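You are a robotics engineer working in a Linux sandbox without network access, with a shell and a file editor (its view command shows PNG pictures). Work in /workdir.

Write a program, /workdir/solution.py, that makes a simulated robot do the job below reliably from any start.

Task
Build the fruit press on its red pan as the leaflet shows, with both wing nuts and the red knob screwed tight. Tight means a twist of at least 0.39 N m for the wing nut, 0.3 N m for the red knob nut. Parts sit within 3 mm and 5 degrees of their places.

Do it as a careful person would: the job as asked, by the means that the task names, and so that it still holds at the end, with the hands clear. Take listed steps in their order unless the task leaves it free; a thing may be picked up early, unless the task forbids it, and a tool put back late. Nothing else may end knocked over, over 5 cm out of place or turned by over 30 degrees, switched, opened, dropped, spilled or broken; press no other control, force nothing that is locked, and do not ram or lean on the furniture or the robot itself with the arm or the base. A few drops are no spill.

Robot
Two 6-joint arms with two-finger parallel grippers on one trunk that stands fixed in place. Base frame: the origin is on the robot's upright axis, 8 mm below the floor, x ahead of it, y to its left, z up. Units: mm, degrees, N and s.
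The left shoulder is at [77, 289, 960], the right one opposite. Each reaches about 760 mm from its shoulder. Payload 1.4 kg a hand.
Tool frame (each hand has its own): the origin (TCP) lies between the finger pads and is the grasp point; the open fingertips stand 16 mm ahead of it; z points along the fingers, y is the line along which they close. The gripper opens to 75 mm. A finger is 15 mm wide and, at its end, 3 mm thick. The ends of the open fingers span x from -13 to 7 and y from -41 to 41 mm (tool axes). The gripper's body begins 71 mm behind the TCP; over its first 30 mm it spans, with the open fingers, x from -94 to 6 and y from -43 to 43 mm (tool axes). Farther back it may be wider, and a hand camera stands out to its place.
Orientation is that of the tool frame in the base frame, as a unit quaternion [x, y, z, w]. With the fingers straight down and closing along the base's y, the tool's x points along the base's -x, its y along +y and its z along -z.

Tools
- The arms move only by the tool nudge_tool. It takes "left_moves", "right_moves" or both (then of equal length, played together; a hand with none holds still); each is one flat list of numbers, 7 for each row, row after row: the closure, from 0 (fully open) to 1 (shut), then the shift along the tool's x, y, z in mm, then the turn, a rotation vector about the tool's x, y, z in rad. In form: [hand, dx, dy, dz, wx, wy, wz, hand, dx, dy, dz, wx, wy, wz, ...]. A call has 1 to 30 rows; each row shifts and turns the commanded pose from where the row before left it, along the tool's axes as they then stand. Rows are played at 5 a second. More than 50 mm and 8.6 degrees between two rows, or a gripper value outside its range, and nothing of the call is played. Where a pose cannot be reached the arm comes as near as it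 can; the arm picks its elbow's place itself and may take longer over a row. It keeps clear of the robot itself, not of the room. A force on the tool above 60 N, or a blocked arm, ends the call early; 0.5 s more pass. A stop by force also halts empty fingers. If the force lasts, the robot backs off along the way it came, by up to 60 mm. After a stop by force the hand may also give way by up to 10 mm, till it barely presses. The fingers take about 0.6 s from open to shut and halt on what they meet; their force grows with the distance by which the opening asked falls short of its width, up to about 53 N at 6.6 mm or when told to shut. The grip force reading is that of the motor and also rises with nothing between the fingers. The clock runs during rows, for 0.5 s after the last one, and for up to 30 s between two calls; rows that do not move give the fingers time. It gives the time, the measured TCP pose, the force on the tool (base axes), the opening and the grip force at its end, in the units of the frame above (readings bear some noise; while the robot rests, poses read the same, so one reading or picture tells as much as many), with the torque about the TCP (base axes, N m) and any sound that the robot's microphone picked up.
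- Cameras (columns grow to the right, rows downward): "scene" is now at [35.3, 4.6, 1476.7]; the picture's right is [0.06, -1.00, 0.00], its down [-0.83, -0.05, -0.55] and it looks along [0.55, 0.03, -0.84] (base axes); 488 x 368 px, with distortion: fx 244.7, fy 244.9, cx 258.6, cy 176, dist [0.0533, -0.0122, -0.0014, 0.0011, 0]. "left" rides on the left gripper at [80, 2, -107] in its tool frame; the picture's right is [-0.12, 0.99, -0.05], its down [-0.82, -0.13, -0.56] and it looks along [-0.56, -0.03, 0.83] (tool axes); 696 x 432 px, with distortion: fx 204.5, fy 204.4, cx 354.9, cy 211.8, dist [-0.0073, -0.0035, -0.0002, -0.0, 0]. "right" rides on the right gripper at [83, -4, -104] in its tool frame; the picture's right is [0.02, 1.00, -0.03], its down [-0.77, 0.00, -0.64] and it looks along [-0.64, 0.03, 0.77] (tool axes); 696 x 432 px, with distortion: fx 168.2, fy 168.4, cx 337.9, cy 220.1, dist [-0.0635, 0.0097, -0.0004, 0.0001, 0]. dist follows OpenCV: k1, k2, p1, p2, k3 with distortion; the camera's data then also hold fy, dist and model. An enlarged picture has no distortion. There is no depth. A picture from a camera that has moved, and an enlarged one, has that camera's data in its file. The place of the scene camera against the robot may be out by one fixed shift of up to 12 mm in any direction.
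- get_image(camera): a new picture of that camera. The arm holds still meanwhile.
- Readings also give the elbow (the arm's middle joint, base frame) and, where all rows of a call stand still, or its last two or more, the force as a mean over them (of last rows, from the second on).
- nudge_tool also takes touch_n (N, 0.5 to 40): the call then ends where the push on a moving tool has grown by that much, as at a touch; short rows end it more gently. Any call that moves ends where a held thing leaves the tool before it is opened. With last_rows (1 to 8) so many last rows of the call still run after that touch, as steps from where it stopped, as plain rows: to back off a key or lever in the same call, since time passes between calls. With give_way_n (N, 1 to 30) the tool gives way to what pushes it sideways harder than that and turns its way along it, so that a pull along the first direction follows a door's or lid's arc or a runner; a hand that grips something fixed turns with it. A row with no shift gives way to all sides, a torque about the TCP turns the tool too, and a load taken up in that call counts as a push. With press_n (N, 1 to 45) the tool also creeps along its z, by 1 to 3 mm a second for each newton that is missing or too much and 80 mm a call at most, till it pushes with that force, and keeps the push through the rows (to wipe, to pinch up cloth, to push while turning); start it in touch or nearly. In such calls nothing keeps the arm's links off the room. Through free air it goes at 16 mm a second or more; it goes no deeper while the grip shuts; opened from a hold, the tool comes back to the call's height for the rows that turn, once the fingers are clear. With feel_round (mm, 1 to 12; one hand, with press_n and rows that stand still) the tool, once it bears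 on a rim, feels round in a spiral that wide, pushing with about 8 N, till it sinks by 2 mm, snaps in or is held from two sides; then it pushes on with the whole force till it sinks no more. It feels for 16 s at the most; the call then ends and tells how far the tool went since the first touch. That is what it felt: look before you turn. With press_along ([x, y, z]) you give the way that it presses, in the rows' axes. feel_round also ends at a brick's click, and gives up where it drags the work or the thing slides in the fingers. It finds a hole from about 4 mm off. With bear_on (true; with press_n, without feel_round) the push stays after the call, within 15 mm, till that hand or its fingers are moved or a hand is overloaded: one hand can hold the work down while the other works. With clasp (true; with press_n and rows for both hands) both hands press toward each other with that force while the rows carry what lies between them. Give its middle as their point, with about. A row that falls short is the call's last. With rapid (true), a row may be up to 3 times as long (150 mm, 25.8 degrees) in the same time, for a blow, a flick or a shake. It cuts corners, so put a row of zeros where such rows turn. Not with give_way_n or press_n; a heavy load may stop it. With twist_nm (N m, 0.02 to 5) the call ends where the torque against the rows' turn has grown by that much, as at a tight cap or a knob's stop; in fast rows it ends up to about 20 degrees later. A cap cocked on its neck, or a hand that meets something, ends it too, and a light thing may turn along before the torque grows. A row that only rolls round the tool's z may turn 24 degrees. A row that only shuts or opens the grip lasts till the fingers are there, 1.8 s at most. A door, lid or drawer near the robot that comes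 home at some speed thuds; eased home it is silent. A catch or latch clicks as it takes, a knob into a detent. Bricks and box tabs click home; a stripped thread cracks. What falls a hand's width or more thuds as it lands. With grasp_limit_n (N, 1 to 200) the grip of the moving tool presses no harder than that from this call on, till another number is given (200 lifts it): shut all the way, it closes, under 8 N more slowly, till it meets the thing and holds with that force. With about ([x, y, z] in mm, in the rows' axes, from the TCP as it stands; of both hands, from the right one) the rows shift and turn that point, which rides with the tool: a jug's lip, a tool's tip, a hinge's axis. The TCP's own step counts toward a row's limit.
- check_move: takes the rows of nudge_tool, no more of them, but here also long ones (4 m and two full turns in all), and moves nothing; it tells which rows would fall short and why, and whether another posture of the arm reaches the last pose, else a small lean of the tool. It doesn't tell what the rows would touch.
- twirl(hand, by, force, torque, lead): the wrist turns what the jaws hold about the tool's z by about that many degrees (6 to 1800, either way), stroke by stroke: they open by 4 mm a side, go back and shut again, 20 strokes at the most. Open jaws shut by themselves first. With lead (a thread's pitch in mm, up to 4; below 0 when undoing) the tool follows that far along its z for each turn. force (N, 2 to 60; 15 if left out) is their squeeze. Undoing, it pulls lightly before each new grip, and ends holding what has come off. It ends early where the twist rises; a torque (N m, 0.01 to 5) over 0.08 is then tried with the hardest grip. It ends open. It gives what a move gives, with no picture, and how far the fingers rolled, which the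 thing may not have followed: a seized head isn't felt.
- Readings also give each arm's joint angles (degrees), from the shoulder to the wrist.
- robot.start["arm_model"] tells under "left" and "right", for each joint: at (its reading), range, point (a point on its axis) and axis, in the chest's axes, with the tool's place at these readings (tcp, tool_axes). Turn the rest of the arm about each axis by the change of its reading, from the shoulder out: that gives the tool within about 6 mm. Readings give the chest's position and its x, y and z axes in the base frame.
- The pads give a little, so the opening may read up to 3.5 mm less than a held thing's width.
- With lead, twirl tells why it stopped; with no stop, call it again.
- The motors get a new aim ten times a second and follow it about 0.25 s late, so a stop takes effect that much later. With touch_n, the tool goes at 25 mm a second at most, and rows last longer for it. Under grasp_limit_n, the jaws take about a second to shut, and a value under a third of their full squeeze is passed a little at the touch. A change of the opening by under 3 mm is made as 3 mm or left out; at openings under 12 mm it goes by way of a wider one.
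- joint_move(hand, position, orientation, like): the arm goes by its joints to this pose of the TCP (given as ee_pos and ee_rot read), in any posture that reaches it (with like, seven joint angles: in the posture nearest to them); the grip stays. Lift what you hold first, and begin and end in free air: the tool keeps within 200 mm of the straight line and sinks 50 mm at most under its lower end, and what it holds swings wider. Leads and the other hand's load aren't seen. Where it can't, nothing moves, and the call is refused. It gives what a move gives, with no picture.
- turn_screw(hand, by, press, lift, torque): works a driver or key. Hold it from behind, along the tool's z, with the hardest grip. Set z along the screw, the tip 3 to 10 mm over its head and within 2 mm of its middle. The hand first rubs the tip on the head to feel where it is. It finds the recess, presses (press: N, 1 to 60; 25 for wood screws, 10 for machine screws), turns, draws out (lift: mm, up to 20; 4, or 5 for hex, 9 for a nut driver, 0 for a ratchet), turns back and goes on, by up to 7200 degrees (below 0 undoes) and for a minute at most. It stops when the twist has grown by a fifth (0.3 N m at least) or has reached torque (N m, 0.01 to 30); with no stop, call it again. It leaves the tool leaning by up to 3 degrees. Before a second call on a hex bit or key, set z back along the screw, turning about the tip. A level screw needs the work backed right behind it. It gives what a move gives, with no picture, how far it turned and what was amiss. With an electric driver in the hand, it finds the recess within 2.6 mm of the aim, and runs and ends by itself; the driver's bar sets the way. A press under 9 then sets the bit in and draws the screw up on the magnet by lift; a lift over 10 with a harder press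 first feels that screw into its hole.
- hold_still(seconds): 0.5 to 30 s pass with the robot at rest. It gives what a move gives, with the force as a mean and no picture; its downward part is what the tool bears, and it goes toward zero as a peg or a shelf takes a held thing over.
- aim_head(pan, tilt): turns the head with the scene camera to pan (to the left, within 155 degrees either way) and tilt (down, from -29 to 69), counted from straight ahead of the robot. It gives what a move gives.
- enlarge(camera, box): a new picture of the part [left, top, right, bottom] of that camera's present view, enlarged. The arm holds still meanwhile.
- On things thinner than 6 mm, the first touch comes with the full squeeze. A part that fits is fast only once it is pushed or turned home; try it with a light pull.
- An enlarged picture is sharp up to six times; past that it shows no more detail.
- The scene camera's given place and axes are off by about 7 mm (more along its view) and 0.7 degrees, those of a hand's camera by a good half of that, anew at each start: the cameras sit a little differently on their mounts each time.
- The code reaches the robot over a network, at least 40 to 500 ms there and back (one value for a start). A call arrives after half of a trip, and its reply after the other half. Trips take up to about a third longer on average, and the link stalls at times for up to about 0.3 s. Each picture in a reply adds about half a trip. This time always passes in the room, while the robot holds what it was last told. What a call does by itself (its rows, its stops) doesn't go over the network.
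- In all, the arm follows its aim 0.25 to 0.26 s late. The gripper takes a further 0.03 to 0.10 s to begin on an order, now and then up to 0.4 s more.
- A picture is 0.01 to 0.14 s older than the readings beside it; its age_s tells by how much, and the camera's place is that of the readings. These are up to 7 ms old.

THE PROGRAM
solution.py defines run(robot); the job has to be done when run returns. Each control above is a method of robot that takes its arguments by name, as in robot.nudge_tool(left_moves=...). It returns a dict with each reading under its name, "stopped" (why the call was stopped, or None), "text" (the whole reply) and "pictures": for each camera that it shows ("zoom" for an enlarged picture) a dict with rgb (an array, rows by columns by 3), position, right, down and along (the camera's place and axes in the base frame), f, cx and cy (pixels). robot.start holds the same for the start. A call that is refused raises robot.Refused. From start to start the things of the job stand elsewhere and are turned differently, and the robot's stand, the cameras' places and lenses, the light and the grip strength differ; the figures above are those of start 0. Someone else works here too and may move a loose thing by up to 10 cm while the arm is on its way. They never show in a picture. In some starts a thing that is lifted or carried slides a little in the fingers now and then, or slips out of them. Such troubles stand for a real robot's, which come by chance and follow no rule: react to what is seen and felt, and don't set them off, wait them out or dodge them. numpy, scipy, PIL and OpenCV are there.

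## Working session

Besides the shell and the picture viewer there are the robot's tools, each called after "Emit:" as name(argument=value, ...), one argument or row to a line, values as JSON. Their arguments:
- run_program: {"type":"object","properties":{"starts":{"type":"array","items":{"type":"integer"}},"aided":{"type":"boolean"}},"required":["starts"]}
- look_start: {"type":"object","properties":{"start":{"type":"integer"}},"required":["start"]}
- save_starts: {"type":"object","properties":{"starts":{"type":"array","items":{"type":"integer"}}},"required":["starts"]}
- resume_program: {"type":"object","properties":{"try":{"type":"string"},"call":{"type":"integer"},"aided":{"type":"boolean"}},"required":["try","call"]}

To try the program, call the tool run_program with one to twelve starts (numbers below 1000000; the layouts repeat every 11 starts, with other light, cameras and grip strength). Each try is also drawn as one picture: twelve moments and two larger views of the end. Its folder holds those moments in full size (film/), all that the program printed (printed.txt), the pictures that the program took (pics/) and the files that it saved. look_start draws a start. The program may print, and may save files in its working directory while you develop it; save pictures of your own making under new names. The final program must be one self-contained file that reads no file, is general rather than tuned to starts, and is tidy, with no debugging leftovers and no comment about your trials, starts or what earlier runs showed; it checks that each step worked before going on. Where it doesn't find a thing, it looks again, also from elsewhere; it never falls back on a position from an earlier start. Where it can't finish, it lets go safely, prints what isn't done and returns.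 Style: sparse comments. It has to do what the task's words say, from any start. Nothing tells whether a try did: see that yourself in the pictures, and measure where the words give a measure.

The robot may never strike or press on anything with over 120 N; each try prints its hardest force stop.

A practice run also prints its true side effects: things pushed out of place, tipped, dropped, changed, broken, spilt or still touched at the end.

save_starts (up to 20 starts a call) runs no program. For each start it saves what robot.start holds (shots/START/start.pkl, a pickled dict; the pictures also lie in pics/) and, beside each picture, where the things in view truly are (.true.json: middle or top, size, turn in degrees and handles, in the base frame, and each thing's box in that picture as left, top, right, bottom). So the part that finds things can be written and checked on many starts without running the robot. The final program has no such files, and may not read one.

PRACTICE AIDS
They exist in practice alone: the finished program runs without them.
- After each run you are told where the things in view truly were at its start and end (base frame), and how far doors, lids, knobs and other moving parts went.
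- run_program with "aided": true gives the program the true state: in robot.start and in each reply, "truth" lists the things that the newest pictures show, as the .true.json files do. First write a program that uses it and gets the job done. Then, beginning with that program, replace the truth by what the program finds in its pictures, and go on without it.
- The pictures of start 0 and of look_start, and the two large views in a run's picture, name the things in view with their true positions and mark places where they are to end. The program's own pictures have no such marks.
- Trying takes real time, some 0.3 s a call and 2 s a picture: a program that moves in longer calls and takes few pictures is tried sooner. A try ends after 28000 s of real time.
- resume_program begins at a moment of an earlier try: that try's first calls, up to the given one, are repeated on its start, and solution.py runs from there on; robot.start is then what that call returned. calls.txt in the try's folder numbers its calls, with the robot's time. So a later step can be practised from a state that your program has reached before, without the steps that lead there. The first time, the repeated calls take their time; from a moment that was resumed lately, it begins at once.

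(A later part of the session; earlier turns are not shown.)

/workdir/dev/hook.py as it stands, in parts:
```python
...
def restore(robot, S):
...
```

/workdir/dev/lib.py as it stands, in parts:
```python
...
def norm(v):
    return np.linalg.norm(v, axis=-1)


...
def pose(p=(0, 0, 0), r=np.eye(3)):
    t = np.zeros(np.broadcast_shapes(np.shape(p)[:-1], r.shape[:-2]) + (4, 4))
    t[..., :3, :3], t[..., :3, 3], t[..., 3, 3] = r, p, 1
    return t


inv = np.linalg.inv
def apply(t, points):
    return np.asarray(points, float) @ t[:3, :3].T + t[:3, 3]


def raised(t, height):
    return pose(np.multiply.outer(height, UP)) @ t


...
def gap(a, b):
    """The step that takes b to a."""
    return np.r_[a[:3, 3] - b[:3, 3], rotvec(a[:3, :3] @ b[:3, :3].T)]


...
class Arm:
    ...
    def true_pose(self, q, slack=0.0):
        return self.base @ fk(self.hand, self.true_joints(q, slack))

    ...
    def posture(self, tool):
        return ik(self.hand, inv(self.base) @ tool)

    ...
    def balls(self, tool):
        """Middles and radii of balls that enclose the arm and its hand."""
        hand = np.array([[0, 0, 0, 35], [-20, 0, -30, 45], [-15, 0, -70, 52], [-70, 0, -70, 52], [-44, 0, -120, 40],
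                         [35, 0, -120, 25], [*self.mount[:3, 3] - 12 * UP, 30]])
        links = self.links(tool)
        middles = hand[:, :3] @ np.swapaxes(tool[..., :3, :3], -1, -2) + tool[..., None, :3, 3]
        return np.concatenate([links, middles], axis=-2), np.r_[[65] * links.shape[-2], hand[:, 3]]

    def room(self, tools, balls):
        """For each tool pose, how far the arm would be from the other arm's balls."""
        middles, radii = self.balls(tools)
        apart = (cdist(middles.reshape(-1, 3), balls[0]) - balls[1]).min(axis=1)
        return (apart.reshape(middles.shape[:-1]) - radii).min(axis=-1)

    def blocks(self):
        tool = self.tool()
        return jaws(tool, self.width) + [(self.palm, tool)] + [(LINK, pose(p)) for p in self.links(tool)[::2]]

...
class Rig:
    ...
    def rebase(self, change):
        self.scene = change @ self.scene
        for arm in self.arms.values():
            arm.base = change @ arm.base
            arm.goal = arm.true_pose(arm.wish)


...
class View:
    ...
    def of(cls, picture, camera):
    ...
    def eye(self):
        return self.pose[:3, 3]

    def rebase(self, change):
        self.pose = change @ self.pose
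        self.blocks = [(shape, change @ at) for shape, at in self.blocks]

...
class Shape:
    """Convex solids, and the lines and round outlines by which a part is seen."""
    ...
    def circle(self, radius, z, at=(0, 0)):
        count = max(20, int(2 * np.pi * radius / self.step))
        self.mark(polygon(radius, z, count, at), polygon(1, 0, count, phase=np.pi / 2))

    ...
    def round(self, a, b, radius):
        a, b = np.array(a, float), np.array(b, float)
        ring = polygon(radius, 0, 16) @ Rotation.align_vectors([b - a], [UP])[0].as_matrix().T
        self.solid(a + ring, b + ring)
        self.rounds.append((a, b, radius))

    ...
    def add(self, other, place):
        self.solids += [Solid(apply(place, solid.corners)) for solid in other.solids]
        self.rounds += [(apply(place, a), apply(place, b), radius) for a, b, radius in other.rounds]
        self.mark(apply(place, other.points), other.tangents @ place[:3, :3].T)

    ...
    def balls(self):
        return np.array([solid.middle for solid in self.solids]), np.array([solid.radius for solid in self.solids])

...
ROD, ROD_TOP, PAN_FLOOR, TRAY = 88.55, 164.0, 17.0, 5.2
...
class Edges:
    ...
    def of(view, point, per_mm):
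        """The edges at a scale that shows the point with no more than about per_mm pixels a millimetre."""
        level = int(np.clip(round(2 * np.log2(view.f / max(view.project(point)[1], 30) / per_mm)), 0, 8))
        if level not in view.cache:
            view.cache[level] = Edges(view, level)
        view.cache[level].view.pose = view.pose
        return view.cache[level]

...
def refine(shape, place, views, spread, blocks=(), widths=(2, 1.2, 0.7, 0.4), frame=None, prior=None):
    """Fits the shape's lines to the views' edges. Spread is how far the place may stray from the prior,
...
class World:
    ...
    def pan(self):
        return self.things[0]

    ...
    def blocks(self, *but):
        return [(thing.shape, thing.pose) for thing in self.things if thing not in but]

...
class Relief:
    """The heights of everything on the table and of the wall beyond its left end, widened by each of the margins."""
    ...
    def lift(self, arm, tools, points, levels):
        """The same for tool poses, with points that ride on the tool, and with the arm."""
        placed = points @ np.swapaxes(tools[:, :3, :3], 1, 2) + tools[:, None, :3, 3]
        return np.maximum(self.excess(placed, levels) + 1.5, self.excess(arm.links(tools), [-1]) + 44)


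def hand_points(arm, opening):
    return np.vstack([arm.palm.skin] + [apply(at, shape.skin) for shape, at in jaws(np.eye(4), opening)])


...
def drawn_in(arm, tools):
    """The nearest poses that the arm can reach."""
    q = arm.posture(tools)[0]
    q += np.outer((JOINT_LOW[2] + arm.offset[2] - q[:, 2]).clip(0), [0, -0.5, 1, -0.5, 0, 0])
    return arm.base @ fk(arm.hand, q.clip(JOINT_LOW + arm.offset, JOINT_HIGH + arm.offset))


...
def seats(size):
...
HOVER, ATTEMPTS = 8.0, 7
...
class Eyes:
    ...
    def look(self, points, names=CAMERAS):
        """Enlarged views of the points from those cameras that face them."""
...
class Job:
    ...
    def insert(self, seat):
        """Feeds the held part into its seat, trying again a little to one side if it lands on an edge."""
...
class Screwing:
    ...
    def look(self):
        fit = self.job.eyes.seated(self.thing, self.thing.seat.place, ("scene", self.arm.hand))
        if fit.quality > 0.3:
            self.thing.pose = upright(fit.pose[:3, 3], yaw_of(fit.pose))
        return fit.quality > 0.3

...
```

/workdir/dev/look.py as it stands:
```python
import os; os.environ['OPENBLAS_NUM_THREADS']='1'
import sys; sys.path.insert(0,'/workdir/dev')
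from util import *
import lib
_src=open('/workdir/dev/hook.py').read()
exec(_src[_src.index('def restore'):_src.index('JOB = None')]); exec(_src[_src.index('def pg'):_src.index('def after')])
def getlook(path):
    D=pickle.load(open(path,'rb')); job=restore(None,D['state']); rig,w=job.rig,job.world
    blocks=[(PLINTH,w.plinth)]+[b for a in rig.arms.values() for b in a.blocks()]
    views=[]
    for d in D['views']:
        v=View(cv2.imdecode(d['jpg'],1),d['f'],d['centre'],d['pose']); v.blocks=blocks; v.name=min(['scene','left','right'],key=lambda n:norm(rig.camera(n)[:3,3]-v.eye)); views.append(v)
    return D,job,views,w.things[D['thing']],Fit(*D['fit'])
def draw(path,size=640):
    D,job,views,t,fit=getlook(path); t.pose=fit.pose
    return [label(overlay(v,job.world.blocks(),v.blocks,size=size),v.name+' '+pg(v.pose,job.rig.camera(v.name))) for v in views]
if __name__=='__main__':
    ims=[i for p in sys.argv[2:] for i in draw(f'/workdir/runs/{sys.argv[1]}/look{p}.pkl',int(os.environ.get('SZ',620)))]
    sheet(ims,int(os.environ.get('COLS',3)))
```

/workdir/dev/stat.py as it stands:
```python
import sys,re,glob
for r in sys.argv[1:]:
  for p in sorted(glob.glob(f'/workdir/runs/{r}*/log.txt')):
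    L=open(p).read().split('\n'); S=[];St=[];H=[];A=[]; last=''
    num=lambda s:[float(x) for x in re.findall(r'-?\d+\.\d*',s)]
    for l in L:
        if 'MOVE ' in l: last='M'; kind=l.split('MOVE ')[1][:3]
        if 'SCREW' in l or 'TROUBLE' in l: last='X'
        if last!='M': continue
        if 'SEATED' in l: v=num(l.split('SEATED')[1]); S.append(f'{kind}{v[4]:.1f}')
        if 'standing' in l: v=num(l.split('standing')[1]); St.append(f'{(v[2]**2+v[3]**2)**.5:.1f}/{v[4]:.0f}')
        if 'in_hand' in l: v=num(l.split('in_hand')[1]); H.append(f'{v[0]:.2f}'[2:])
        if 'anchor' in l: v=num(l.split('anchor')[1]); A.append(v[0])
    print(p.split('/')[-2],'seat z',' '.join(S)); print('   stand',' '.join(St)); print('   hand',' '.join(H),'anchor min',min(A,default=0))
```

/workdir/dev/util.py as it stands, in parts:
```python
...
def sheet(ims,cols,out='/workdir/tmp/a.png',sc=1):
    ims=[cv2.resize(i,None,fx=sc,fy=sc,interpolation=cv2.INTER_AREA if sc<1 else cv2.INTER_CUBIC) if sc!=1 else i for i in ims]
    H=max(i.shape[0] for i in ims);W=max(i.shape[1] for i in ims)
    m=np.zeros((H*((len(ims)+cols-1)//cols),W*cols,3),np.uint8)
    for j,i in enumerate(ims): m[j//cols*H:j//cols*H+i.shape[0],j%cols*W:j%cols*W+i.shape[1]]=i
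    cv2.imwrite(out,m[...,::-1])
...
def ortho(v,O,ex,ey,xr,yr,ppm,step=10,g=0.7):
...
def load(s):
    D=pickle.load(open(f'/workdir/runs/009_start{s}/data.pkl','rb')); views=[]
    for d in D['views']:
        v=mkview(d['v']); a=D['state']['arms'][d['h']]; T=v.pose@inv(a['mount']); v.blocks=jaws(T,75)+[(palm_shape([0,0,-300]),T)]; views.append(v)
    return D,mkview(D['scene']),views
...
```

```bash
cd /workdir && grep -n "SCREW" runs/029_start14/log.txt; awk '/SCREW/{c++} c==1' runs/029_start14/log.txt | cut -c1-150 | grep -v "STROKE F\|w [56][0-9]\.\| pan \[" | head -70
```

```text
263: 583   998  1218 SCREW nut right [75. -5. 85.]
387: 705  1292  1833 SCREW nut left [ 22.5 -45.   45. ]
 583   998  1218 SCREW nut right [75. -5. 85.]
 591  1017  1229     descended [0.7 0.3 0.4][-0.  -0.2 -0.1] [0.8 0.4 0. ]
 595  1022  1234     anchor q0.63 s0.5 [0.4 0.1 0. ][-0.  -0.   0.2]
 595  1022  1235   SEATED nut q0.58 s1.0 [-0.5 -0.9  5.5][ 0.1  0.3 -1.3]
 598  1029  1239     descended [ 0.   0.5 -0.3][0.  0.2 0.1] [ 0.2  0.  -0.1]
 600  1034  1251     swing -5 [ 0.9 -0.5  4.1][ 0.1 -0.5 -0.6] [-0.2 -0.3  0.2] tw 0.01 w 44.8 H [ 0.7  0.3 -0.1]
 602  1043  1270     swing -5 [-1.9  0.  -1.3][ 0.1  0.4 -0.3] [ 1.3  0.9 -1.2] tw -0.03 w 19.0 H [ 0.7  0.3 -0.1]
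 604  1052  1289     swing -5 [-1.3  0.3 -0.6][ 0.2  0.  -1. ] [0.3 0.8 0.3] tw 0.02 w 44.8 H [ 0.7  0.3 -0.1]
 606  1060  1308     swing -5 [-1.8  0.2 -0.1][ 0.   0.4 -0.8] [ 2.8 -0.3 -0.7] tw 0.03 w 19.0 H [ 0.7  0.3 -0.1]
 608  1069  1325     swing -5 [-1.1  0.5  1.2][-0.1 -0.1 -1. ] [ 1.   0.6 -0.7] tw 0.05 w 44.8 H [ 0.7  0.3 -0.1]
 610  1078  1342     swing -5 [0.7 1.1 1.2][-0.2  0.4 -1.4] [4.2 2.3 0.6] tw 0.02 w 19.0 H [ 0.7  0.3 -0.1]
 613  1079  1346     anchor q0.49 s0.2 [ 0.6 -0.3  0. ][-0.  -0.   0.1]
 613  1079  1347   SEATED nut q0.62 s0.9 [-0.5  1.   3.1][ 0.5 -1.1 66.3]
 615  1090  1366     swing -5 [0.6 0.8 0.5][ 0.1  0.3 -0.9] [ 1.  -0.1 -1. ] tw 0.03 w 44.8 H [ 0.7  0.3 -0.1]
 617  1099  1385     swing -5 [-0.9  0.  -0.8][-0.1  0.5 -0.9] [ 1.2  0.2 -0.3] tw 0.03 w 19.0 H [ 0.7  0.3 -0.1]
 619  1108  1405     swing -5 [-0.3  0.4  0.4][ 0.   0.1 -1. ] [ 1.4  0.7 -1.1] tw -0.05 w 45.1 H [ 0.7  0.3 -0.1]
 621  1112  1413     swing -5 [1.8 0.9 2.7][ 0.1 -0.4 -0.4] [ 0.2 -0.4 -0.8] tw 0.01 w 44.8 H [ 0.7  0.3 -0.1]
 623  1120  1433     swing -5 [-0.2 -0.2 -3.5][-0.4  0.6 -0.9] [ 1.6  1.4 -0.7] tw -0.00 w 19.0 H [ 0.7  0.3 -0.1]
 625  1129  1451     swing -5 [-0.4  0.1  1.2][-0.2  0.3 -1.3] [ 3.4  0.9 -1.4] tw 0.03 w 44.8 H [ 0.7  0.3 -0.1]
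 628  1130  1455     anchor q0.47 s0.3 [-0.  -0.8 -0. ][-0.  -0.  -0.1]
 628  1130  1456   SEATED nut q0.56 s0.9 [-0.9  1.9  1.4][  0.1  -0.8 -26.9]
 630  1141  1479     swing -5 [-0.8  0.7  0.8][ 0.   0.2 -0.9] [2.8 0.5 0.4] tw 0.07 w 19.0 H [ 0.7  0.3 -0.1]
 632  1150  1500     swing -5 [-0.1  0.7  0.4][-0.1  0.5 -1.5] [ 3.5  1.5 -0.5] tw 0.01 w 44.8 H [ 0.7  0.3 -0.1]
 634  1159  1521     swing -5 [0.4 0.9 0.5][-0.1  0.4 -1.4] [ 2.6  2.1 -0.8] tw 0.04 w 19.3 H [ 0.7  0.3 -0.1]
 636  1168  1539     swing -5 [0.4 0.6 0.4][-0.3  0.5 -1.1] [2.  1.8 0. ] tw 0.06 w 45.1 H [ 0.7  0.3 -0.1]
 638  1172  1546     swing -5 [2.7 0.8 2.9][-0.8 -0.1 -0.1] [-2.2 -2.7  0.6] tw 0.05 w 44.8 H [ 0.7  0.3 -0.1]
 640  1181  1566     swing -5 [ 1.   0.1 -2.2][-0.7  1.  -1.2] [ 2.   0.6 -0.2] tw -0.01 w 19.0 H [ 0.7  0.3 -0.1]
 643  1182  1570     anchor q0.52 s0.3 [-1.1 -2.2 -0. ][ 0. -0. -1.]
 643  1182  1570   SEATED nut q0.63 s0.8 [-2.5  3.4 -0.3][   0.6    0.6 -114.7]
 645  1193  1590     swing -5 [0.8 0.5 1.6][-0.1  0.6 -1.9] [ 5.1  1.8 -0.6] tw 0.03 w 44.8 H [ 0.7  0.3 -0.1]
 647  1200  1606   !! nudge_tool stopped in row 9 (right hand): the torque grew by the amount asked; the commanded pose is now the measured one ['stop
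 647  1200  1606     swing -5 [0. 0. 0.][0. 0. 0.] [1.4 1.1 0.1] tw 0.06 w 19.3 H [ 1.4  0.5 -0.1]
 650  1205  1622     swing 32 [ 0.1 -0.4  0.9][-0.2  0.4 -1.4] [-3.  -3.4  0.9] tw 0.16 w 19.3 H [-2.6 -0.6  0.6]
 651  1207  1629     swing 21 [ 0.5 -0.4  1.3][ 0.   0.1 -1.9] [ 1.5 -1.3 -0.2] tw 0.30 w 19.3 H [-2.6 -0.5  0.6]
 652  1209  1636     swing 11 [ 0.6 -0.4  1.2][ 0.2 -0.7 -2.4] [ 2.2 -1.4 -1.4] tw 0.35 w 19.3 H [-2.6 -0.5  0.6]
 653  1211  1642     swing 2 [ 1.4 -2.   1.3][ 0.6 -1.1 -2.9] [ 1.9 -1.4 -1.4] tw 0.36 w 19.6 H [-2.6 -0.5  0.6]
 654  1212  1649     swing -5 [ 0.2 -1.6  1.4][ 0.7 -1.3 -3.1] [ 0.8 -1.9 -0.2] tw 0.39 w 19.9 H [-2.6 -0.5  0.6]
 654  1212  1649     held 4.8 [-2.6 -0.5 -1. ][-0.5  1.   0.6] [-0.2  0.3  1.5]
 655  1214  1653     swing -2 [-0.4 -0.   0.5][ 0.6 -0.1 -0.6] [ 4.1  1.7 -0.4] tw -0.05 w 19.9 H [-2.6 -0.5  0.6]
 658  1218  1668     swing -5 [1.1 1.3 1.3][ 0.6 -1.3 -2. ] [ 0.3 -2.1  0.2] tw 0.33 w 19.9 H [-2.3 -0.6  0.6]
 658  1218  1668     held 4.8 [-2.3 -0.6 -1. ][-0.5  1.   0.6] [0.8 0.4 2.1]
 659  1219  1672     swing -3 [0.4 0.7 1.1][ 0.6 -0.5 -0.4] [-2.5 -0.3  0.7] tw 0.14 w 19.9 H [-2.5 -0.5  0.6]
 662  1227  1697     swing 74 [ 2.8  0.4 -2.5][-1.   0.3 -2.5] [ 1.9 -0.8 -0.6] tw 0.60 w 44.5 H [-3.4 -0.   1.1]
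 663  1229  1702     swing 70 [ 5.1 -0.3 -2.4][-1.   0.4 -3.6] [-1.  -3.3  1.6] tw 0.39 w 44.2 H [-4.   0.4  1.2]
 664  1230  1708     swing 63 [ 4.5 -1.3 -2.3][-0.8  0.9 -3.9] [-1.5 -3.6  0.9] tw 0.30 w 43.7 H [-4.   0.4  1.2]
 665  1232  1714     swing 53 [ 0.3 -2.1 -1.9][-0.2  1.2 -1.6] [-2.2 -1.   1. ] tw -0.05 w 39.8 H [-4.   0.4  1.2]
 665  1232  1714     held 5.0 [-4.   0.4 -0.8][-0.5  1.8  1.2] [ 2.6  1.2 -0.5]
 668  1234  1721     PRESS MOVED [546.  139.7 757.3] 108.0
 668  1234  1721     anchor q0.59 s0.5 [0. 0. 0.][-0. -0.  0.]
 668  1234  1722   SEATED nut q0.61 s0.8 [ 0.5 -0.   0.1][ 1.9 -0.1 66.9]
 670  1239  1739   !! nudge_tool stopped in row 3 (right hand): the torque grew by the amount asked; the commanded pose is now the measured one ['stop
 670  1239  1739     swing -5 [0. 0. 0.][0. 0. 0.] [-2.8 -0.5  0.1] tw -0.06 w 45.1 H [-3.7  1.8  2. ]
 672  1242  1751     swing 73 [6.4 1.8 0.5][-1.1  0.6 -4.1] [-1.6 -4.6  0.5] tw 0.59 w 45.1 H [-5.   5.6  2.9]
 673  1244  1756     swing 70 [7.5 1.7 0.4][-1.1  0.6 -5.2] [-2.  -6.3  1.5] tw 0.71 w 45.1 H [-5.2  6.   3. ]
 673  1244  1756     held 5.3 [-5.2  6.  -0.9][-0.6  3.2  3. ] [ 2.7  0.2 -4.9]
 674  1245  1760     swing 75 [2.3 3.4 0.7][-0.1  0.2 -0.8] [-2.5 -2.4 -0.6] tw 0.04 w 45.1 H [-4.8  6.3  3.1]
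 674  1245  1760   STROKE True [3.4 4.5 0. ][ 0.   0.  57.2]
 677  1246  1766     PRESS MOVED [542.5 136.2 757.3] 105.5
 677  1246  1766     anchor q0.52 s0.6 [-0.  0.  0.][ 0.  0. -0.]
 677  1246  1767   SEATED nut q0.62 s0.9 [ 0.3  0.8 -1. ][-0.   0.2 60.7]
 680  1256  1790 STATE 680 
 680  1256  1790 MOVE nut [318.2 167.1 743.9] left direct cost 1.8 tilt 38 w 20.1 short 0.0
 684  1262  1795     standing q0.61 s1.6 [-0.   0.1 -0.3][ 0.1 -0.1  0.3]
 689  1271  1800     descended [-0.4 -0.1  2.2][-0.  -0.1 -0.2] [-0.8  0.1  0.3]
 690  1273  1801     gripped 19.0 [-0.4 -0.1  2.2] [-0.6  1.   1.4]
 694  1276  1808     anchor q0.47 s0.9 [ 0.8  0.4 -0. ][ 0.   0.  -0.3]
 694  1276  1809     in_hand q0.49 s2.0 [-0.7 -1.7  0.9][ 0.5 -1.1 -0.6]
 698  1285  1816     aimed [ 0.8  1.  -1. ] [-2.6 -0.2 -1.2]
 699  1288  1821     sink 8.8 [-0.4  1.3 -4.1] [ 0.4 -0.9  0.5] 19.0
 700  1288  1824     sink 5.0 [-0.4  1.4 -3.7] [ 0.  -0.2  0. ] 19.0
```

```bash
cd /workdir && cat dev/tplan.py; grep -B8 -A6 "TROUBLE" runs/029_start16/log.txt | cut -c1-170 | head -40
```

```text
import os; os.environ['OPENBLAS_NUM_THREADS']='1'
import sys,time; sys.path.insert(0,'/workdir/dev')
from util import *
for s in map(int,sys.argv[1:]):
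    rig,w=offline(s); out=[]; t0=time.time(); at={a:a.true_pose(mirrored(a,PARK)) for a in rig.arms.values()}; at={a:lookout(a,w) for a in at}; home=dict(at); B=lambda a:[o.balls(lookout(o,w,m)) for o in home if o is not a][0]; n=0
    for group in seats(w.size):
        kind=group[0].kind; P=Planner(rig,w,kind)
        for seat in P.order(group):
            for i in range(3):
                try: m,direct=P.next_move([t for t in w.of(kind) if not t.seat],seat)
                except Trouble as e: out.append(f'{kind} FAIL'); break
                a=m.arm; out.append(f"{kind[:3] if direct else '>'} {a.hand[0]}{m.cost:.0f} t{np.degrees(np.arccos(-m.grasp.tool[2,2])):.0f}"+(f" d{m.short:.0f}" if m.short>1 else ''))
                try:
                    n+=len(route(a,Relief(w),B(a),at[a],raised(m.source@m.grasp.approach,35),hand_points(a,m.grasp.opening)))
                    at={o:lookout(o,w,m) for o in home}; at[a]=raised(m.target@m.grasp.tool,(seat.entry if direct else 20)+8)
                    n+=len(route(a,Relief(w,m.thing),B(a),m.source@m.grasp.approach,at[a],np.vstack([hand_points(a,m.grasp.width),apply(inv(m.grasp.tool),m.thing.shape.skin)])))
                except Trouble: out[-1]+=' NOROUTE'
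                m.thing.pose=m.target
                if direct: m.thing.seat=seat; break
    print(s,f'{time.time()-t0:.0f}s',n,'|'.join(out),flush=True)
 157   311   468     sink -1.5 [-0.5  0.7 -2.4] [ 0.3 -0.1  2.1] 32.4
 162   314   474     anchor q0.52 s1.9 [ 0.3 -0.4  0. ][ 0.  -0.   0.2]
 162   314   475   SEATED stave q0.78 s2.2 [-0.1 -0.5  0.7][ 0.2 -0.2  0.2]
 162   314   475 STATE 162 
 162   314   476 MOVE stave [ 462.4 -476.1  736.4] right direct cost 0.9 tilt 23 w 11.6 short 0.0
 166   323   481     standing q0.82 s2.0 [ 0.1 -0.1 -0.3][ 0.  -0.  -0.7]
 169   329   484     descended [-0.5  0.6 -1.1][-0.1  0.   0. ] [ 0.6 -1.   1.3]
 170   331   485     gripped 10.8 [-0.3  0.5  0.8] [ 1.2 -1.2  1.2]
 170   331   486 TROUBLE there is no clear way for the arm ['fill', 'insert', 'travel', 'route', 'route', 'route', 'route']
 170   331   486 STATE 170 to recover
 174   338   495     in_hand q0.65 s1.6 [-0.5  0.2  0.6][-0.4  0.1 -1.1]
 175   340   497     aimed [ 1.  -0.5  0.4] [-1.6 -1.  -0.3]
 176   342   498     sink -2.5 [-0.1  0.1 -2.3] [1.2 1.1 2.4] 10.8
 194   352   515     anchor q0.61 s2.1 [ 0.2 -0.6  0. ][ 0.  -0.   0.2]
 194   352   515     standing q0.66 s1.9 [0.3 0.  0.1][ 0.1 -0.2 -0.1]
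--
 834  1871  3051     swing 12 [ 0.4 -1.8  0.4][-0.2 -0.2 -2.3] [-3.2 -3.3 -0.1] tw 0.54 w 30.2 H [-0.8 -0.2 -0.1]
 834  1871  3051     held 4.8 [-0.8 -0.2 -0.5][ 0.   0.6 -0.1] [1.5 0.2 1.7]
 835  1872  3055     swing 14 [ 0.1 -0.2  0.1][-0.2 -0.1 -0. ] [1.8 0.1 0. ] tw 0.00 w 30.2 H [-0.8 -0.2 -0.1]
 835  1872  3055   STROKE True [0.8 0.9 0.1][ 0.   0.  51.9]
 838  1874  3063     anchor q0.63 s0.4 [-0.1 -0.5 -0. ][-0.  -0.  -0.1]
 838  1874  3063   SEATED knob q0.48 s1.0 [ 0.5  1.  -0.4][ 2.2  0.4 -0. ]
 838  1874  3063     pan [([516.0, -160.0, 826.0], 100.0)]
 841  1884  3088 STATE 841 
 841  1884  3088 TROUBLE the arms can't both hold the pan and turn the nut ['_run_code', '<module>', 'run', 'extra', '__init__', 'share_out']
 841  1884  3088 Traceback (most recent call last):
  File "solution.py", line 2466, in run
    if 'extra' in globals(): extra(job)
                             ~~~~~^^^^^
  File "solution.py", line 2441, in extra
    S=Screwing(job,t); S.take_places(); S.holder.open_to(0,1)
```

```bash
cd /workdir && cat > tmp/d1.py <<'E'
import sys; sys.path.insert(0,'/workdir/dev')
from look import *
job=restore(None,pickle.load(open('runs/029_start16/state170.pkl','rb'))); w=job.world; m=job.move; arm=m.arm
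seat=seats(w.size)[1][0]
target=job.target(seat.entry+HOVER+6)@job.grip
points=np.vstack([hand_points(arm,arm.width),apply(inv(job.grip),m.thing.shape.skin)])
rel=Relief(w,m.thing); other=job.rig.arms['left']; balls=other.balls(other.tool())
print(other.tool()[:3,3], w.pan.at)
for tool in arm.true_pose(arm.wish),target:
    stack=drawn_in(arm,raised(tool,np.arange(0,330,15)))
    print(tool[:3,3],np.degrees(arm.posture(tool)[0]))
    print(rel.lift(arm,stack,points,[0,2,5])); print(norm(stack[:,:2,3]-tool[:2,3])); print(arm.room(stack,balls))
E
python3 tmp/d1.py
```

```text
[ 339.8  218.7 1043.2] [ 502.6 -161.2  749.2]
[ 463.4 -472.3  828.3] [-18.8  45.7  76.1  58.1  22.7  87.9]
[[   1.5  -13.5  -28.5  -43.5  -58.5  -73.5  -88.5 -103.5 -118.5 -134.6 -139.  -134.9 -133.7 -135.7 -137.6 -139.3 -141.  -142.6 -144.1 -145.5 -146.8 -148.1]
 [  12.3   -2.7  -17.7  -32.7  -47.7  -62.7  -77.7  -92.7 -107.7 -123.8 -139.  -134.9 -133.7 -135.7 -137.6 -139.3 -141.  -142.6 -144.1 -145.5 -146.8 -148.1]
 [  12.3   -2.7  -17.7  -32.7  -47.7  -62.7  -77.7  -92.7 -107.7 -123.8 -139.  -134.9 -133.7 -135.7 -137.6 -139.3 -141.  -142.6 -144.1 -145.5 -146.8 -148.1]]
[ 0.   0.   0.   0.   0.   0.   0.   0.   3.1 21.  41.2 66.1 77.1 75.6 73.8 71.8 69.7 67.4 65.  62.5 59.9 57.3]
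[486.9 486.5 486.2 485.9 485.8 485.7 485.6 485.7 485.8 486.1 486.6 487.7 488.  487.5 486.9 486.4 486.  485.6 485.2 484.9 484.6 484.3]
[ 530.8 -114.   871.7] [23.7 58.1 44.  66.6 18.7 56.4]
[[ -12.6  -27.6  -42.6  -57.2  -70.7    0.7  -94.8  -44.5  -75.8  -93.7 -107.9 -118.6 -128.9 -135.7 -138.  -139.6 -141.1 -142.5 -143.8 -145.1 -146.4 -147.5]
 [ -12.5  -27.5  -42.5  -57.2   10.3    1.9  -11.1  -24.   -37.6  -49.1  -66.7  -80.8  -97.7 -107.9 -117.7 -127.2 -136.5 -139.  -143.8 -145.1 -146.4 -147.5]
 [  72.1   57.1   42.1   27.4   14.     1.9  -10.1  -22.   -33.7  -45.   -56.1  -66.9  -77.4  -87.6  -97.5 -107.1 -116.4 -125.4 -134.2 -142.6 -146.4 -147.5]]
[ 0.   0.   0.   1.7  7.5 13.2 13.9 13.9 14.2 14.8 15.6 16.6 17.8 19.2 20.7 22.4 24.2 26.2 28.2 30.3 32.4 34.7]
[232.7 228.7 225.4 223.  222.1 222.  222.  222.3 223.  223.9 223.9 222.6 221.7 221.2 220.9 220.9 221.2 221.6 222.3 223.2 224.3 225.5]
```

```bash
cd /workdir && python3 dev/stat.py 029 | cut -c1-250; head -30 runs/029_start19/log.txt | cut -c1-140; cat dev/tsurvey.py dev/replay.py
```

```text
029_start14 seat z rin1.0 sta1.2 sta1.5 sta1.8 sta1.9 sta2.0 sta1.3 sta1.7 sta1.8 lon0.5 lon1.4 hoo1.0 pla1.7 sho-0.0 sho0.6 bea-0.5 nut5.6 nut6.2
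   stand 0.0/-0 1.2/-0 2.0/1 1.8/0 3.2/-0 6.5/-0 1.2/0 0.9/-0 2.4/0 0.9/-0 1.8/1 2.6/1 0.4/-1 0.7/-1 0.4/0 1.1/-0 0.4/-1 1.0/1 2.2/-1 0.0/0 3.4/-1 0.1/-0 0.9/2
   hand 57 77 78 62 70 53 72 61 57 67 67 63 65 54 57 72 66 49 64 61 58 47 50 54 54 49 anchor min 0.36
029_start16 seat z rin0.0 sta0.6 sta0.2 sta0.7 sta0.5 sta0.4 sta0.6 sta0.7 sta0.7 lon0.3 lon-0.2 hoo0.1 pla0.7 sho-0.4 sho-0.7 bea-1.5 nut5.0 nut5.3 han-0.7 kno8.6
   stand 1.2/-0 0.1/-0 0.7/-0 0.4/-0 0.1/-0 1.8/1 1.6/1 0.4/1 1.9/1 0.6/-0 2.1/-0 0.9/0 0.1/1 0.9/-1 1.6/-2 1.4/-2 0.1/-0 0.5/-1 2.3/1 0.4/-1 1.5/-0
   hand 60 79 82 75 71 74 74 77 74 77 77 68 60 77 69 59 57 61 65 58 47 47 anchor min 0.4
029_start17 seat z rin0.8 sta1.7 sta1.9 sta1.7 sta1.5 sta1.5 sta1.4 sta1.8 sta1.6 lon1.4 lon1.8 hoo0.9 pla1.4 sho0.6 sho0.1 bea-0.4 nut4.8 nut5.3 han-0.1 kno7.7
   stand 0.2/-0 0.6/1 0.6/1 0.8/0 1.2/-2 0.8/-0 0.9/-1 0.8/-0 0.5/-1 0.4/1 0.2/0 2.3/0 1.3/-1 0.9/0 1.8/1 0.5/-0 1.0/1 0.1/-1 0.4/-0 0.2/-0 0.6/0 0.9/-1 0.5/1
   hand 56 61 31 32 54 73 68 68 64 64 74 72 59 73 56 72 57 57 58 56 68 61 62 60 60 61 53 59 anchor min 0.36
029_start19 seat z rin2.2 sta2.6 sta2.7 sta3.0 sta3.0 sta3.0 sta2.6 sta2.7 sta2.7 sta2.7 sta2.6 lon1.8 lon3.2 lon2.2 hoo2.0 pla2.9
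   stand 0.1/-0 1.0/-0 0.2/-1 0.6/0 1.5/2 4.3/1 1.3/-1 0.8/-1 0.9/2 1.6/-1 0.5/1 1.9/-0 1.3/-1 1.1/-1 4.2/-0 0.2/1 1.9/2 0.3/-0 0.2/1 0.4/0 0.8/-0
   hand 62 81 53 71 45 56 78 80 78 75 79 74 73 67 71 62 64 61 60 75 anchor min 0.38
  60    92   263 survey size 1.046 21
  60    92   263 STATE 60 surveyed
  60    92   263 MOVE ring [379.5 378.3 751.4] left direct cost 0.6 tilt 38 w 18.4 short 0.0
  66   136   291     standing q0.74 s1.4 [ 0.1  0.  -0.2][ 0.1 -0.1 -0. ]
  69   142   294     descended [ 1.1  0.1 -0.5][-0.2 -0.5 -0.1] [ 0.1 -0.2  0.6]
  70   143   296     gripped 18.3 [ 0.9 -0.5 -0.2] [ 0.1 -1.2  2.3]
  74   148   304     anchor q0.41 s1.1 [0.1 0.2 0. ][-0.  -0.   0.8]
  74   148   305     in_hand q0.62 s2.0 [ 1.2 -0.9  0.8][ 0.3 -0.4  0.2]
  78   156   313     aimed [ 0.8 -0.8  1.8] [ 2.1 -1.1 -2.3]
  79   159   315     sink 161.6 [ 0.9 -0.3  0.4] [ 0.1 -0.3 -1.5] 18.3
  80   160   317     sink 129.0 [ 0.5 -0.1 -0.5] [ 0.1 -1.  -2. ] 18.3
  81   162   319     sink 96.3 [ 0.5 -0.5 -0.6] [ 1.4 -0.7 -1.8] 18.3
  82   164   321     sink 63.7 [ 0.9 -0.1 -2. ] [-0.6  0.5 -1.9] 18.3
  83   166   323     sink 31.1 [ 0.8  0.3 -1.5] [-0.3  0.1 -3. ] 18.3
  84   168   325     sink -1.5 [-0.   0.4 -2.1] [-0.4  0.5 -1.3] 18.3
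  89   172   330     anchor q0.61 s1.1 [-0.8 -0.7  0. ][-0. -0.  0.]
  89   172   331   SEATED ring q0.49 s2.0 [0.  0.1 2.2][-0.1 -0.2  0.2]
  89   172   331 STATE 89 
  89   172   333 MOVE stave [ 509.6 -101.7  751.8] left direct cost 1.8 tilt 53 w 33.1 short 0.0
  95   184   341     standing q0.84 s0.7 [ 0.1  1.  -0.4][0.1 0.  1.7]
  98   189   345     descended [ 0.1  1.  -2.3][0.  0.4 0.1] [-0.8  1.  -0.5]
  99   191   347     gripped 32.3 [-0.   1.3 -1.9] [-0.2  1.   0.4]
 103   196   356     anchor q0.64 s1.9 [-0.6 -1.   0. ][-0.  -0.   0.3]
 103   196   356     in_hand q0.81 s2.0 [ 1.   1.3 -0.8][0.1 0.3 0. ]
 107   205   364     aimed [-0.2 -0.2  1.9] [-0.3 -0.8  0.3]
 108   207   367     sink 3.9 [ 0.1 -0.7  1.6] [-0.5 -0.2  0.3] 32.3
 109   208   369     sink -1.5 [-0.4 -0.4 -3.6] [-1.2  1.8  2.4] 32.3
 114   211   375     anchor q0.58 s1.8 [-0.2 -1.  -0. ][-0.  -0.   0.8]
 114   211   376   SEATED stave q0.78 s2.1 [-0.3 -0.3  2.6][ 0.1 -0.3  0.1]
 114   211   376 STATE 114 
import sys,time; sys.path.insert(0,'/workdir/dev')
from replay import *
NAMES={'press pan':'pan','foot ring':'ring','oak stave':'stave','top hoop':'hoop','press plate':'plate'}
def truths(s):
    T=[t for p in glob.glob(f'/workdir/shots/{s}/pics/*scene.true.json') for t in (lambda j: j if isinstance(j,list) else j['things'])(json.load(open(p)))]
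    return [(NAMES.get(t['name'],t['name']),t) for t in T]
def surveyed(run):
    if 'start' in run: rig,w,eyes,shots,scene=calibrated(run); s=int(run.split('start')[1]); cloud=w.clutter
    else:
        s=int(run); D,scene,V=load(s)
        class R: start=D['start']
        rig=Rig(R); w=World(); eyes=Eyes(rig,w); cloud=D['cloud']
        for h,a in rig.arms.items(): a.mount=D['state']['arms'][h]['mount']
        shots=[(rig.arms[d['h']],0,0,v) for d,v in zip(D['views'],V)]
    lib.tour=lambda rig:shots; lib.calibrate=lambda *a:cloud; eyes.overview=lambda:scene
    return s,rig,w,eyes.survey()
if __name__=='__main__':
  for run in sys.argv[1:]:
    t0=time.time(); s,rig,w,views=surveyed(run); T=truths(s); E=[]
    A=np.array([min([x.at[:2] for x in w.of(k)],key=lambda p:norm(p-t['centre'][:2]),default=[0,0]) for k,t in T])@[1,1j]; B=np.array([t['centre'][:2] for k,t in T])@[1,1j]; W=np.ones(len(A))
    for _ in range(9): c=np.linalg.lstsq(np.c_[A*W,W],B*W,rcond=None)[0]; E=abs(A*c[0]+c[1]-B); W=1/np.hypot(1,E)
    print(T[E.argmax()][0],B[E.argmax()],end=' ')
    M=[]
    for t in list(w.things)[1:]:
        i=w.things.index(t); w.things.remove(t); M.append((round(merit(w.pin_down(t.kind,t.pose,views)),2),t.kind)); w.things.insert(i,t)
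    print(run,len(w.things),'size %.3f table err %.1f'%(w.size,w.table-dict(T)['pan']['foot_top_z'][0]),'xy',np.sort(E)[-2:],' '.join('%.2f %s'%m for m in sorted(M)[:3]),'%.0fs'%(time.time()-t0),flush=True)
import os; os.environ['OPENBLAS_NUM_THREADS']='1'
import sys,json,glob; sys.path.insert(0,'/workdir/dev')
from util import *
import lib
def pic(p): return json.load(open(p[:-4]+'.json'))|dict(rgb=cv2.imread(p)[...,::-1].copy())
def survey_data(run):
    """rig, shots, scene (uncalibrated) from the pictures of a run"""
    s=int(run.split('start')[1]); d=f'/workdir/runs/{run}/pics/'
    class R:
        start=pickle.load(open(f'/workdir/shots/{s}/start.pkl','rb')); Z=iter(sorted(glob.glob(d+'???_zoom.png')))
        def enlarge(self,**k): return dict(pictures=dict(zoom=pic(next(self.Z))))
    rig=Rig(R()); shots=[]
    for h,arm in rig.arms.items():
        last=mirrored(arm,PARK)[0]
        for p in sorted(glob.glob(d+f'???_{h}.png'))[1:12]:
            P=pic(p); q=ik(h,camera_pose(P)@inv(arm.mount))[0]; shots.append((arm,q,-PLAY*np.sign(q[0]-last),View.of(P,camera_pose(P)))); last=q[0]
        arm.q=arm.wish=mirrored(arm,PARK)
    w=World(); eyes=Eyes(rig,w)
    return rig,w,eyes,shots,eyes.overview()
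def calibrated(run):
    f=f'/workdir/tmp/cal_{run}.pkl'
    rig,w,eyes,shots,scene=survey_data(run)
    if os.path.exists(f):
        D=pickle.load(open(f,'rb')); w.clutter=D['clutter']; rig.scene=scene.pose=D['poses'][-1]
        for s,p in zip(shots,D['poses']): s[3].pose=p
        for h,a in rig.arms.items(): a.offset,a.base,a.mount=D[h]
    else:
        w.clutter=calibrate(rig,shots,scene)
        pickle.dump(dict(clutter=w.clutter,poses=[s[3].pose for s in shots]+[scene.pose])|{h:(a.offset,a.base,a.mount) for h,a in rig.arms.items()},open(f,'wb'))
    return rig,w,eyes,shots,scene
def views_of(w,shots,scene):
    for arm,_,_,view in shots:
        tool=view.pose@inv(arm.mount); view.blocks=jaws(tool,arm.width)+[(arm.palm,tool)]
    views=[scene]+[s[3] for s in shots]; w.find_plinth(views)
    for v in views: v.blocks.append((PLINTH,w.plinth))
    return views
def truth(s): return {t['name']:t for p in glob.glob(f'/workdir/shots/{s}/pics/*.true.json') for t in (lambda j: j if isinstance(j,list) else j['things'])(json.load(open(p)))}
```

```bash
cd /workdir && SZ=900 COLS=2 python3 dev/look.py 029_start19 89_seat 74_hand
```

```text
(no output)
```

View /workdir/tmp/a.png

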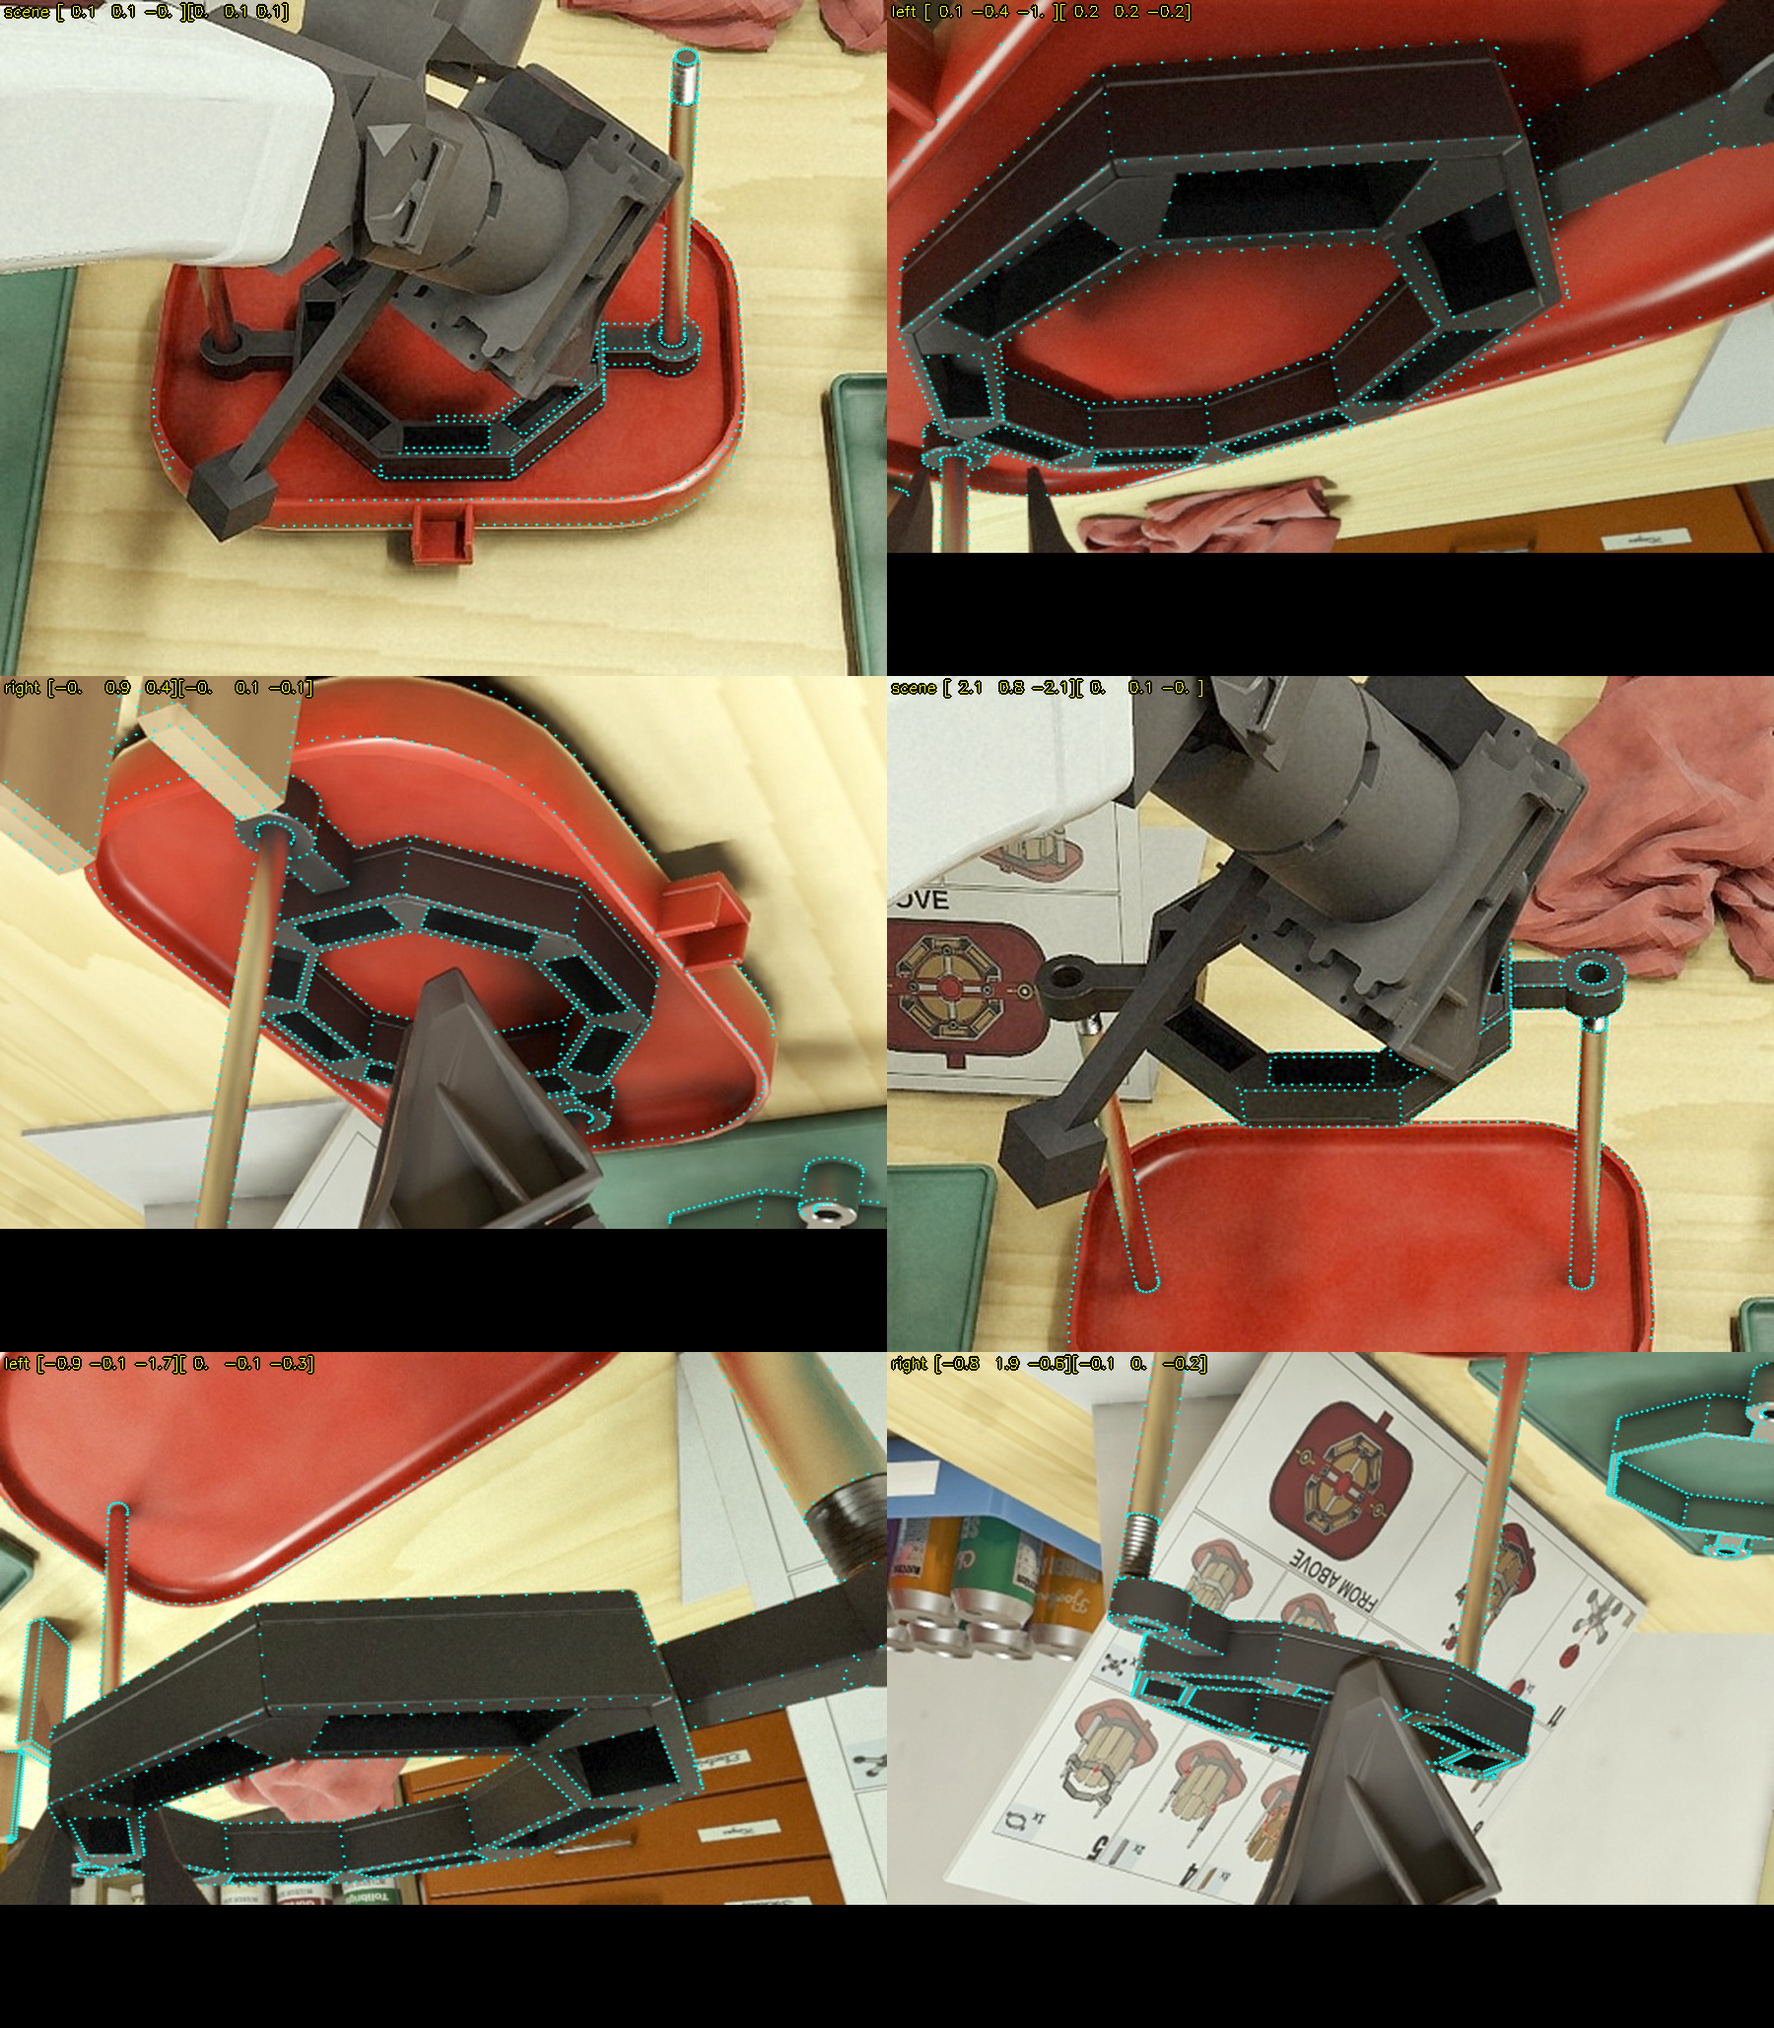

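```bash
cd /workdir && cat > tmp/pan1.py <<'E'
import sys,glob,re; sys.path.insert(0,'/workdir/dev')
from look import *
out=[]
for run in '029_start14','029_start16','029_start17','029_start19':
    P=sorted(glob.glob(f'runs/{run}/look*_seat.pkl'),key=lambda p:int(re.findall(r'look(\d+)',p)[0]))[:7]
    for p in P:
        D,job,views,t,fit=getlook(p); w=job.world; t.pose=fit.pose
        ring=w.of('ring')[0]; place=w.pan.pose@pose([0,0,gap(ring.pose,w.pan.pose)[2]])
        ref=Shape(); ref.add(w.shapes['ring'],np.eye(4))
        for x in (-ROD,ROD): ref.round([x*w.size,0,12],[x*w.size,0,ROD_TOP*w.size],4.6*w.size)
        for s in w.of('stave'):
            if s.seat: ref.add(s.shape,inv(place)@s.pose)
        bl=w.blocks(w.pan,ring,*[s for s in w.of('stave') if s.seat])
        for v in views:
            f=refine(ref,place,[v],[1]*3+[0.004]*3,bl,(2,1.2,.7,.4),v.pose)
            if f.quality>0.5 and f.seen>0.4:
                T=inv(f.pose); v.blocks=v.blocks+w.blocks(w.pan); v.rebase(T); v.cache={}; out.append((run,w.size,v))
print(len(out))
def model(a,b,r,z,n=6,off=0,pw=2):
    an=np.linspace(0,np.pi/2,n+1); arc=np.c_[a-r+r*np.cos(an).clip(0)**(2/pw),b-r+r*np.sin(an)**(2/pw),0*an+z]
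    return np.vstack([arc, arc[::-1] * [-1, 1, 1], arc * [-1, -1, 1], arc[::-1] * [1, -1, 1]])
ims=[]
for run in '029_start14','029_start16','029_start17','029_start19':
    r,size,v=[o for o in out if o[0]==run and o[2].name=='scene'][0]
    im=ortho(v,[0,0,10.5*size],[size,0,0],[0,size,0],(-125,125),(-90,90),3.6,100)
    for q in model(116.2,77.2,51,0): cv2.circle(im,(int((q[0]+125)*3.6),int((90-q[1])*3.6)),2,(0,255,255),-1)
    ims.append(im)
sheet(ims,2)
pickle.dump([(r,s,dict(jpg=cv2.imencode('.jpg',v.rgb,[1,95])[1],f=v.f,centre=v.centre,pose=v.pose,blocks=v.blocks,name=v.name)) for r,s,v in out],open('tmp/panviews.pkl','wb'))
E
python3 tmp/pan1.py; ls -la tmp/panviews.pkl
```

```text
74
-rw-r--r-- 1 agent agent 17882102 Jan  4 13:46 tmp/panviews.pkl
```

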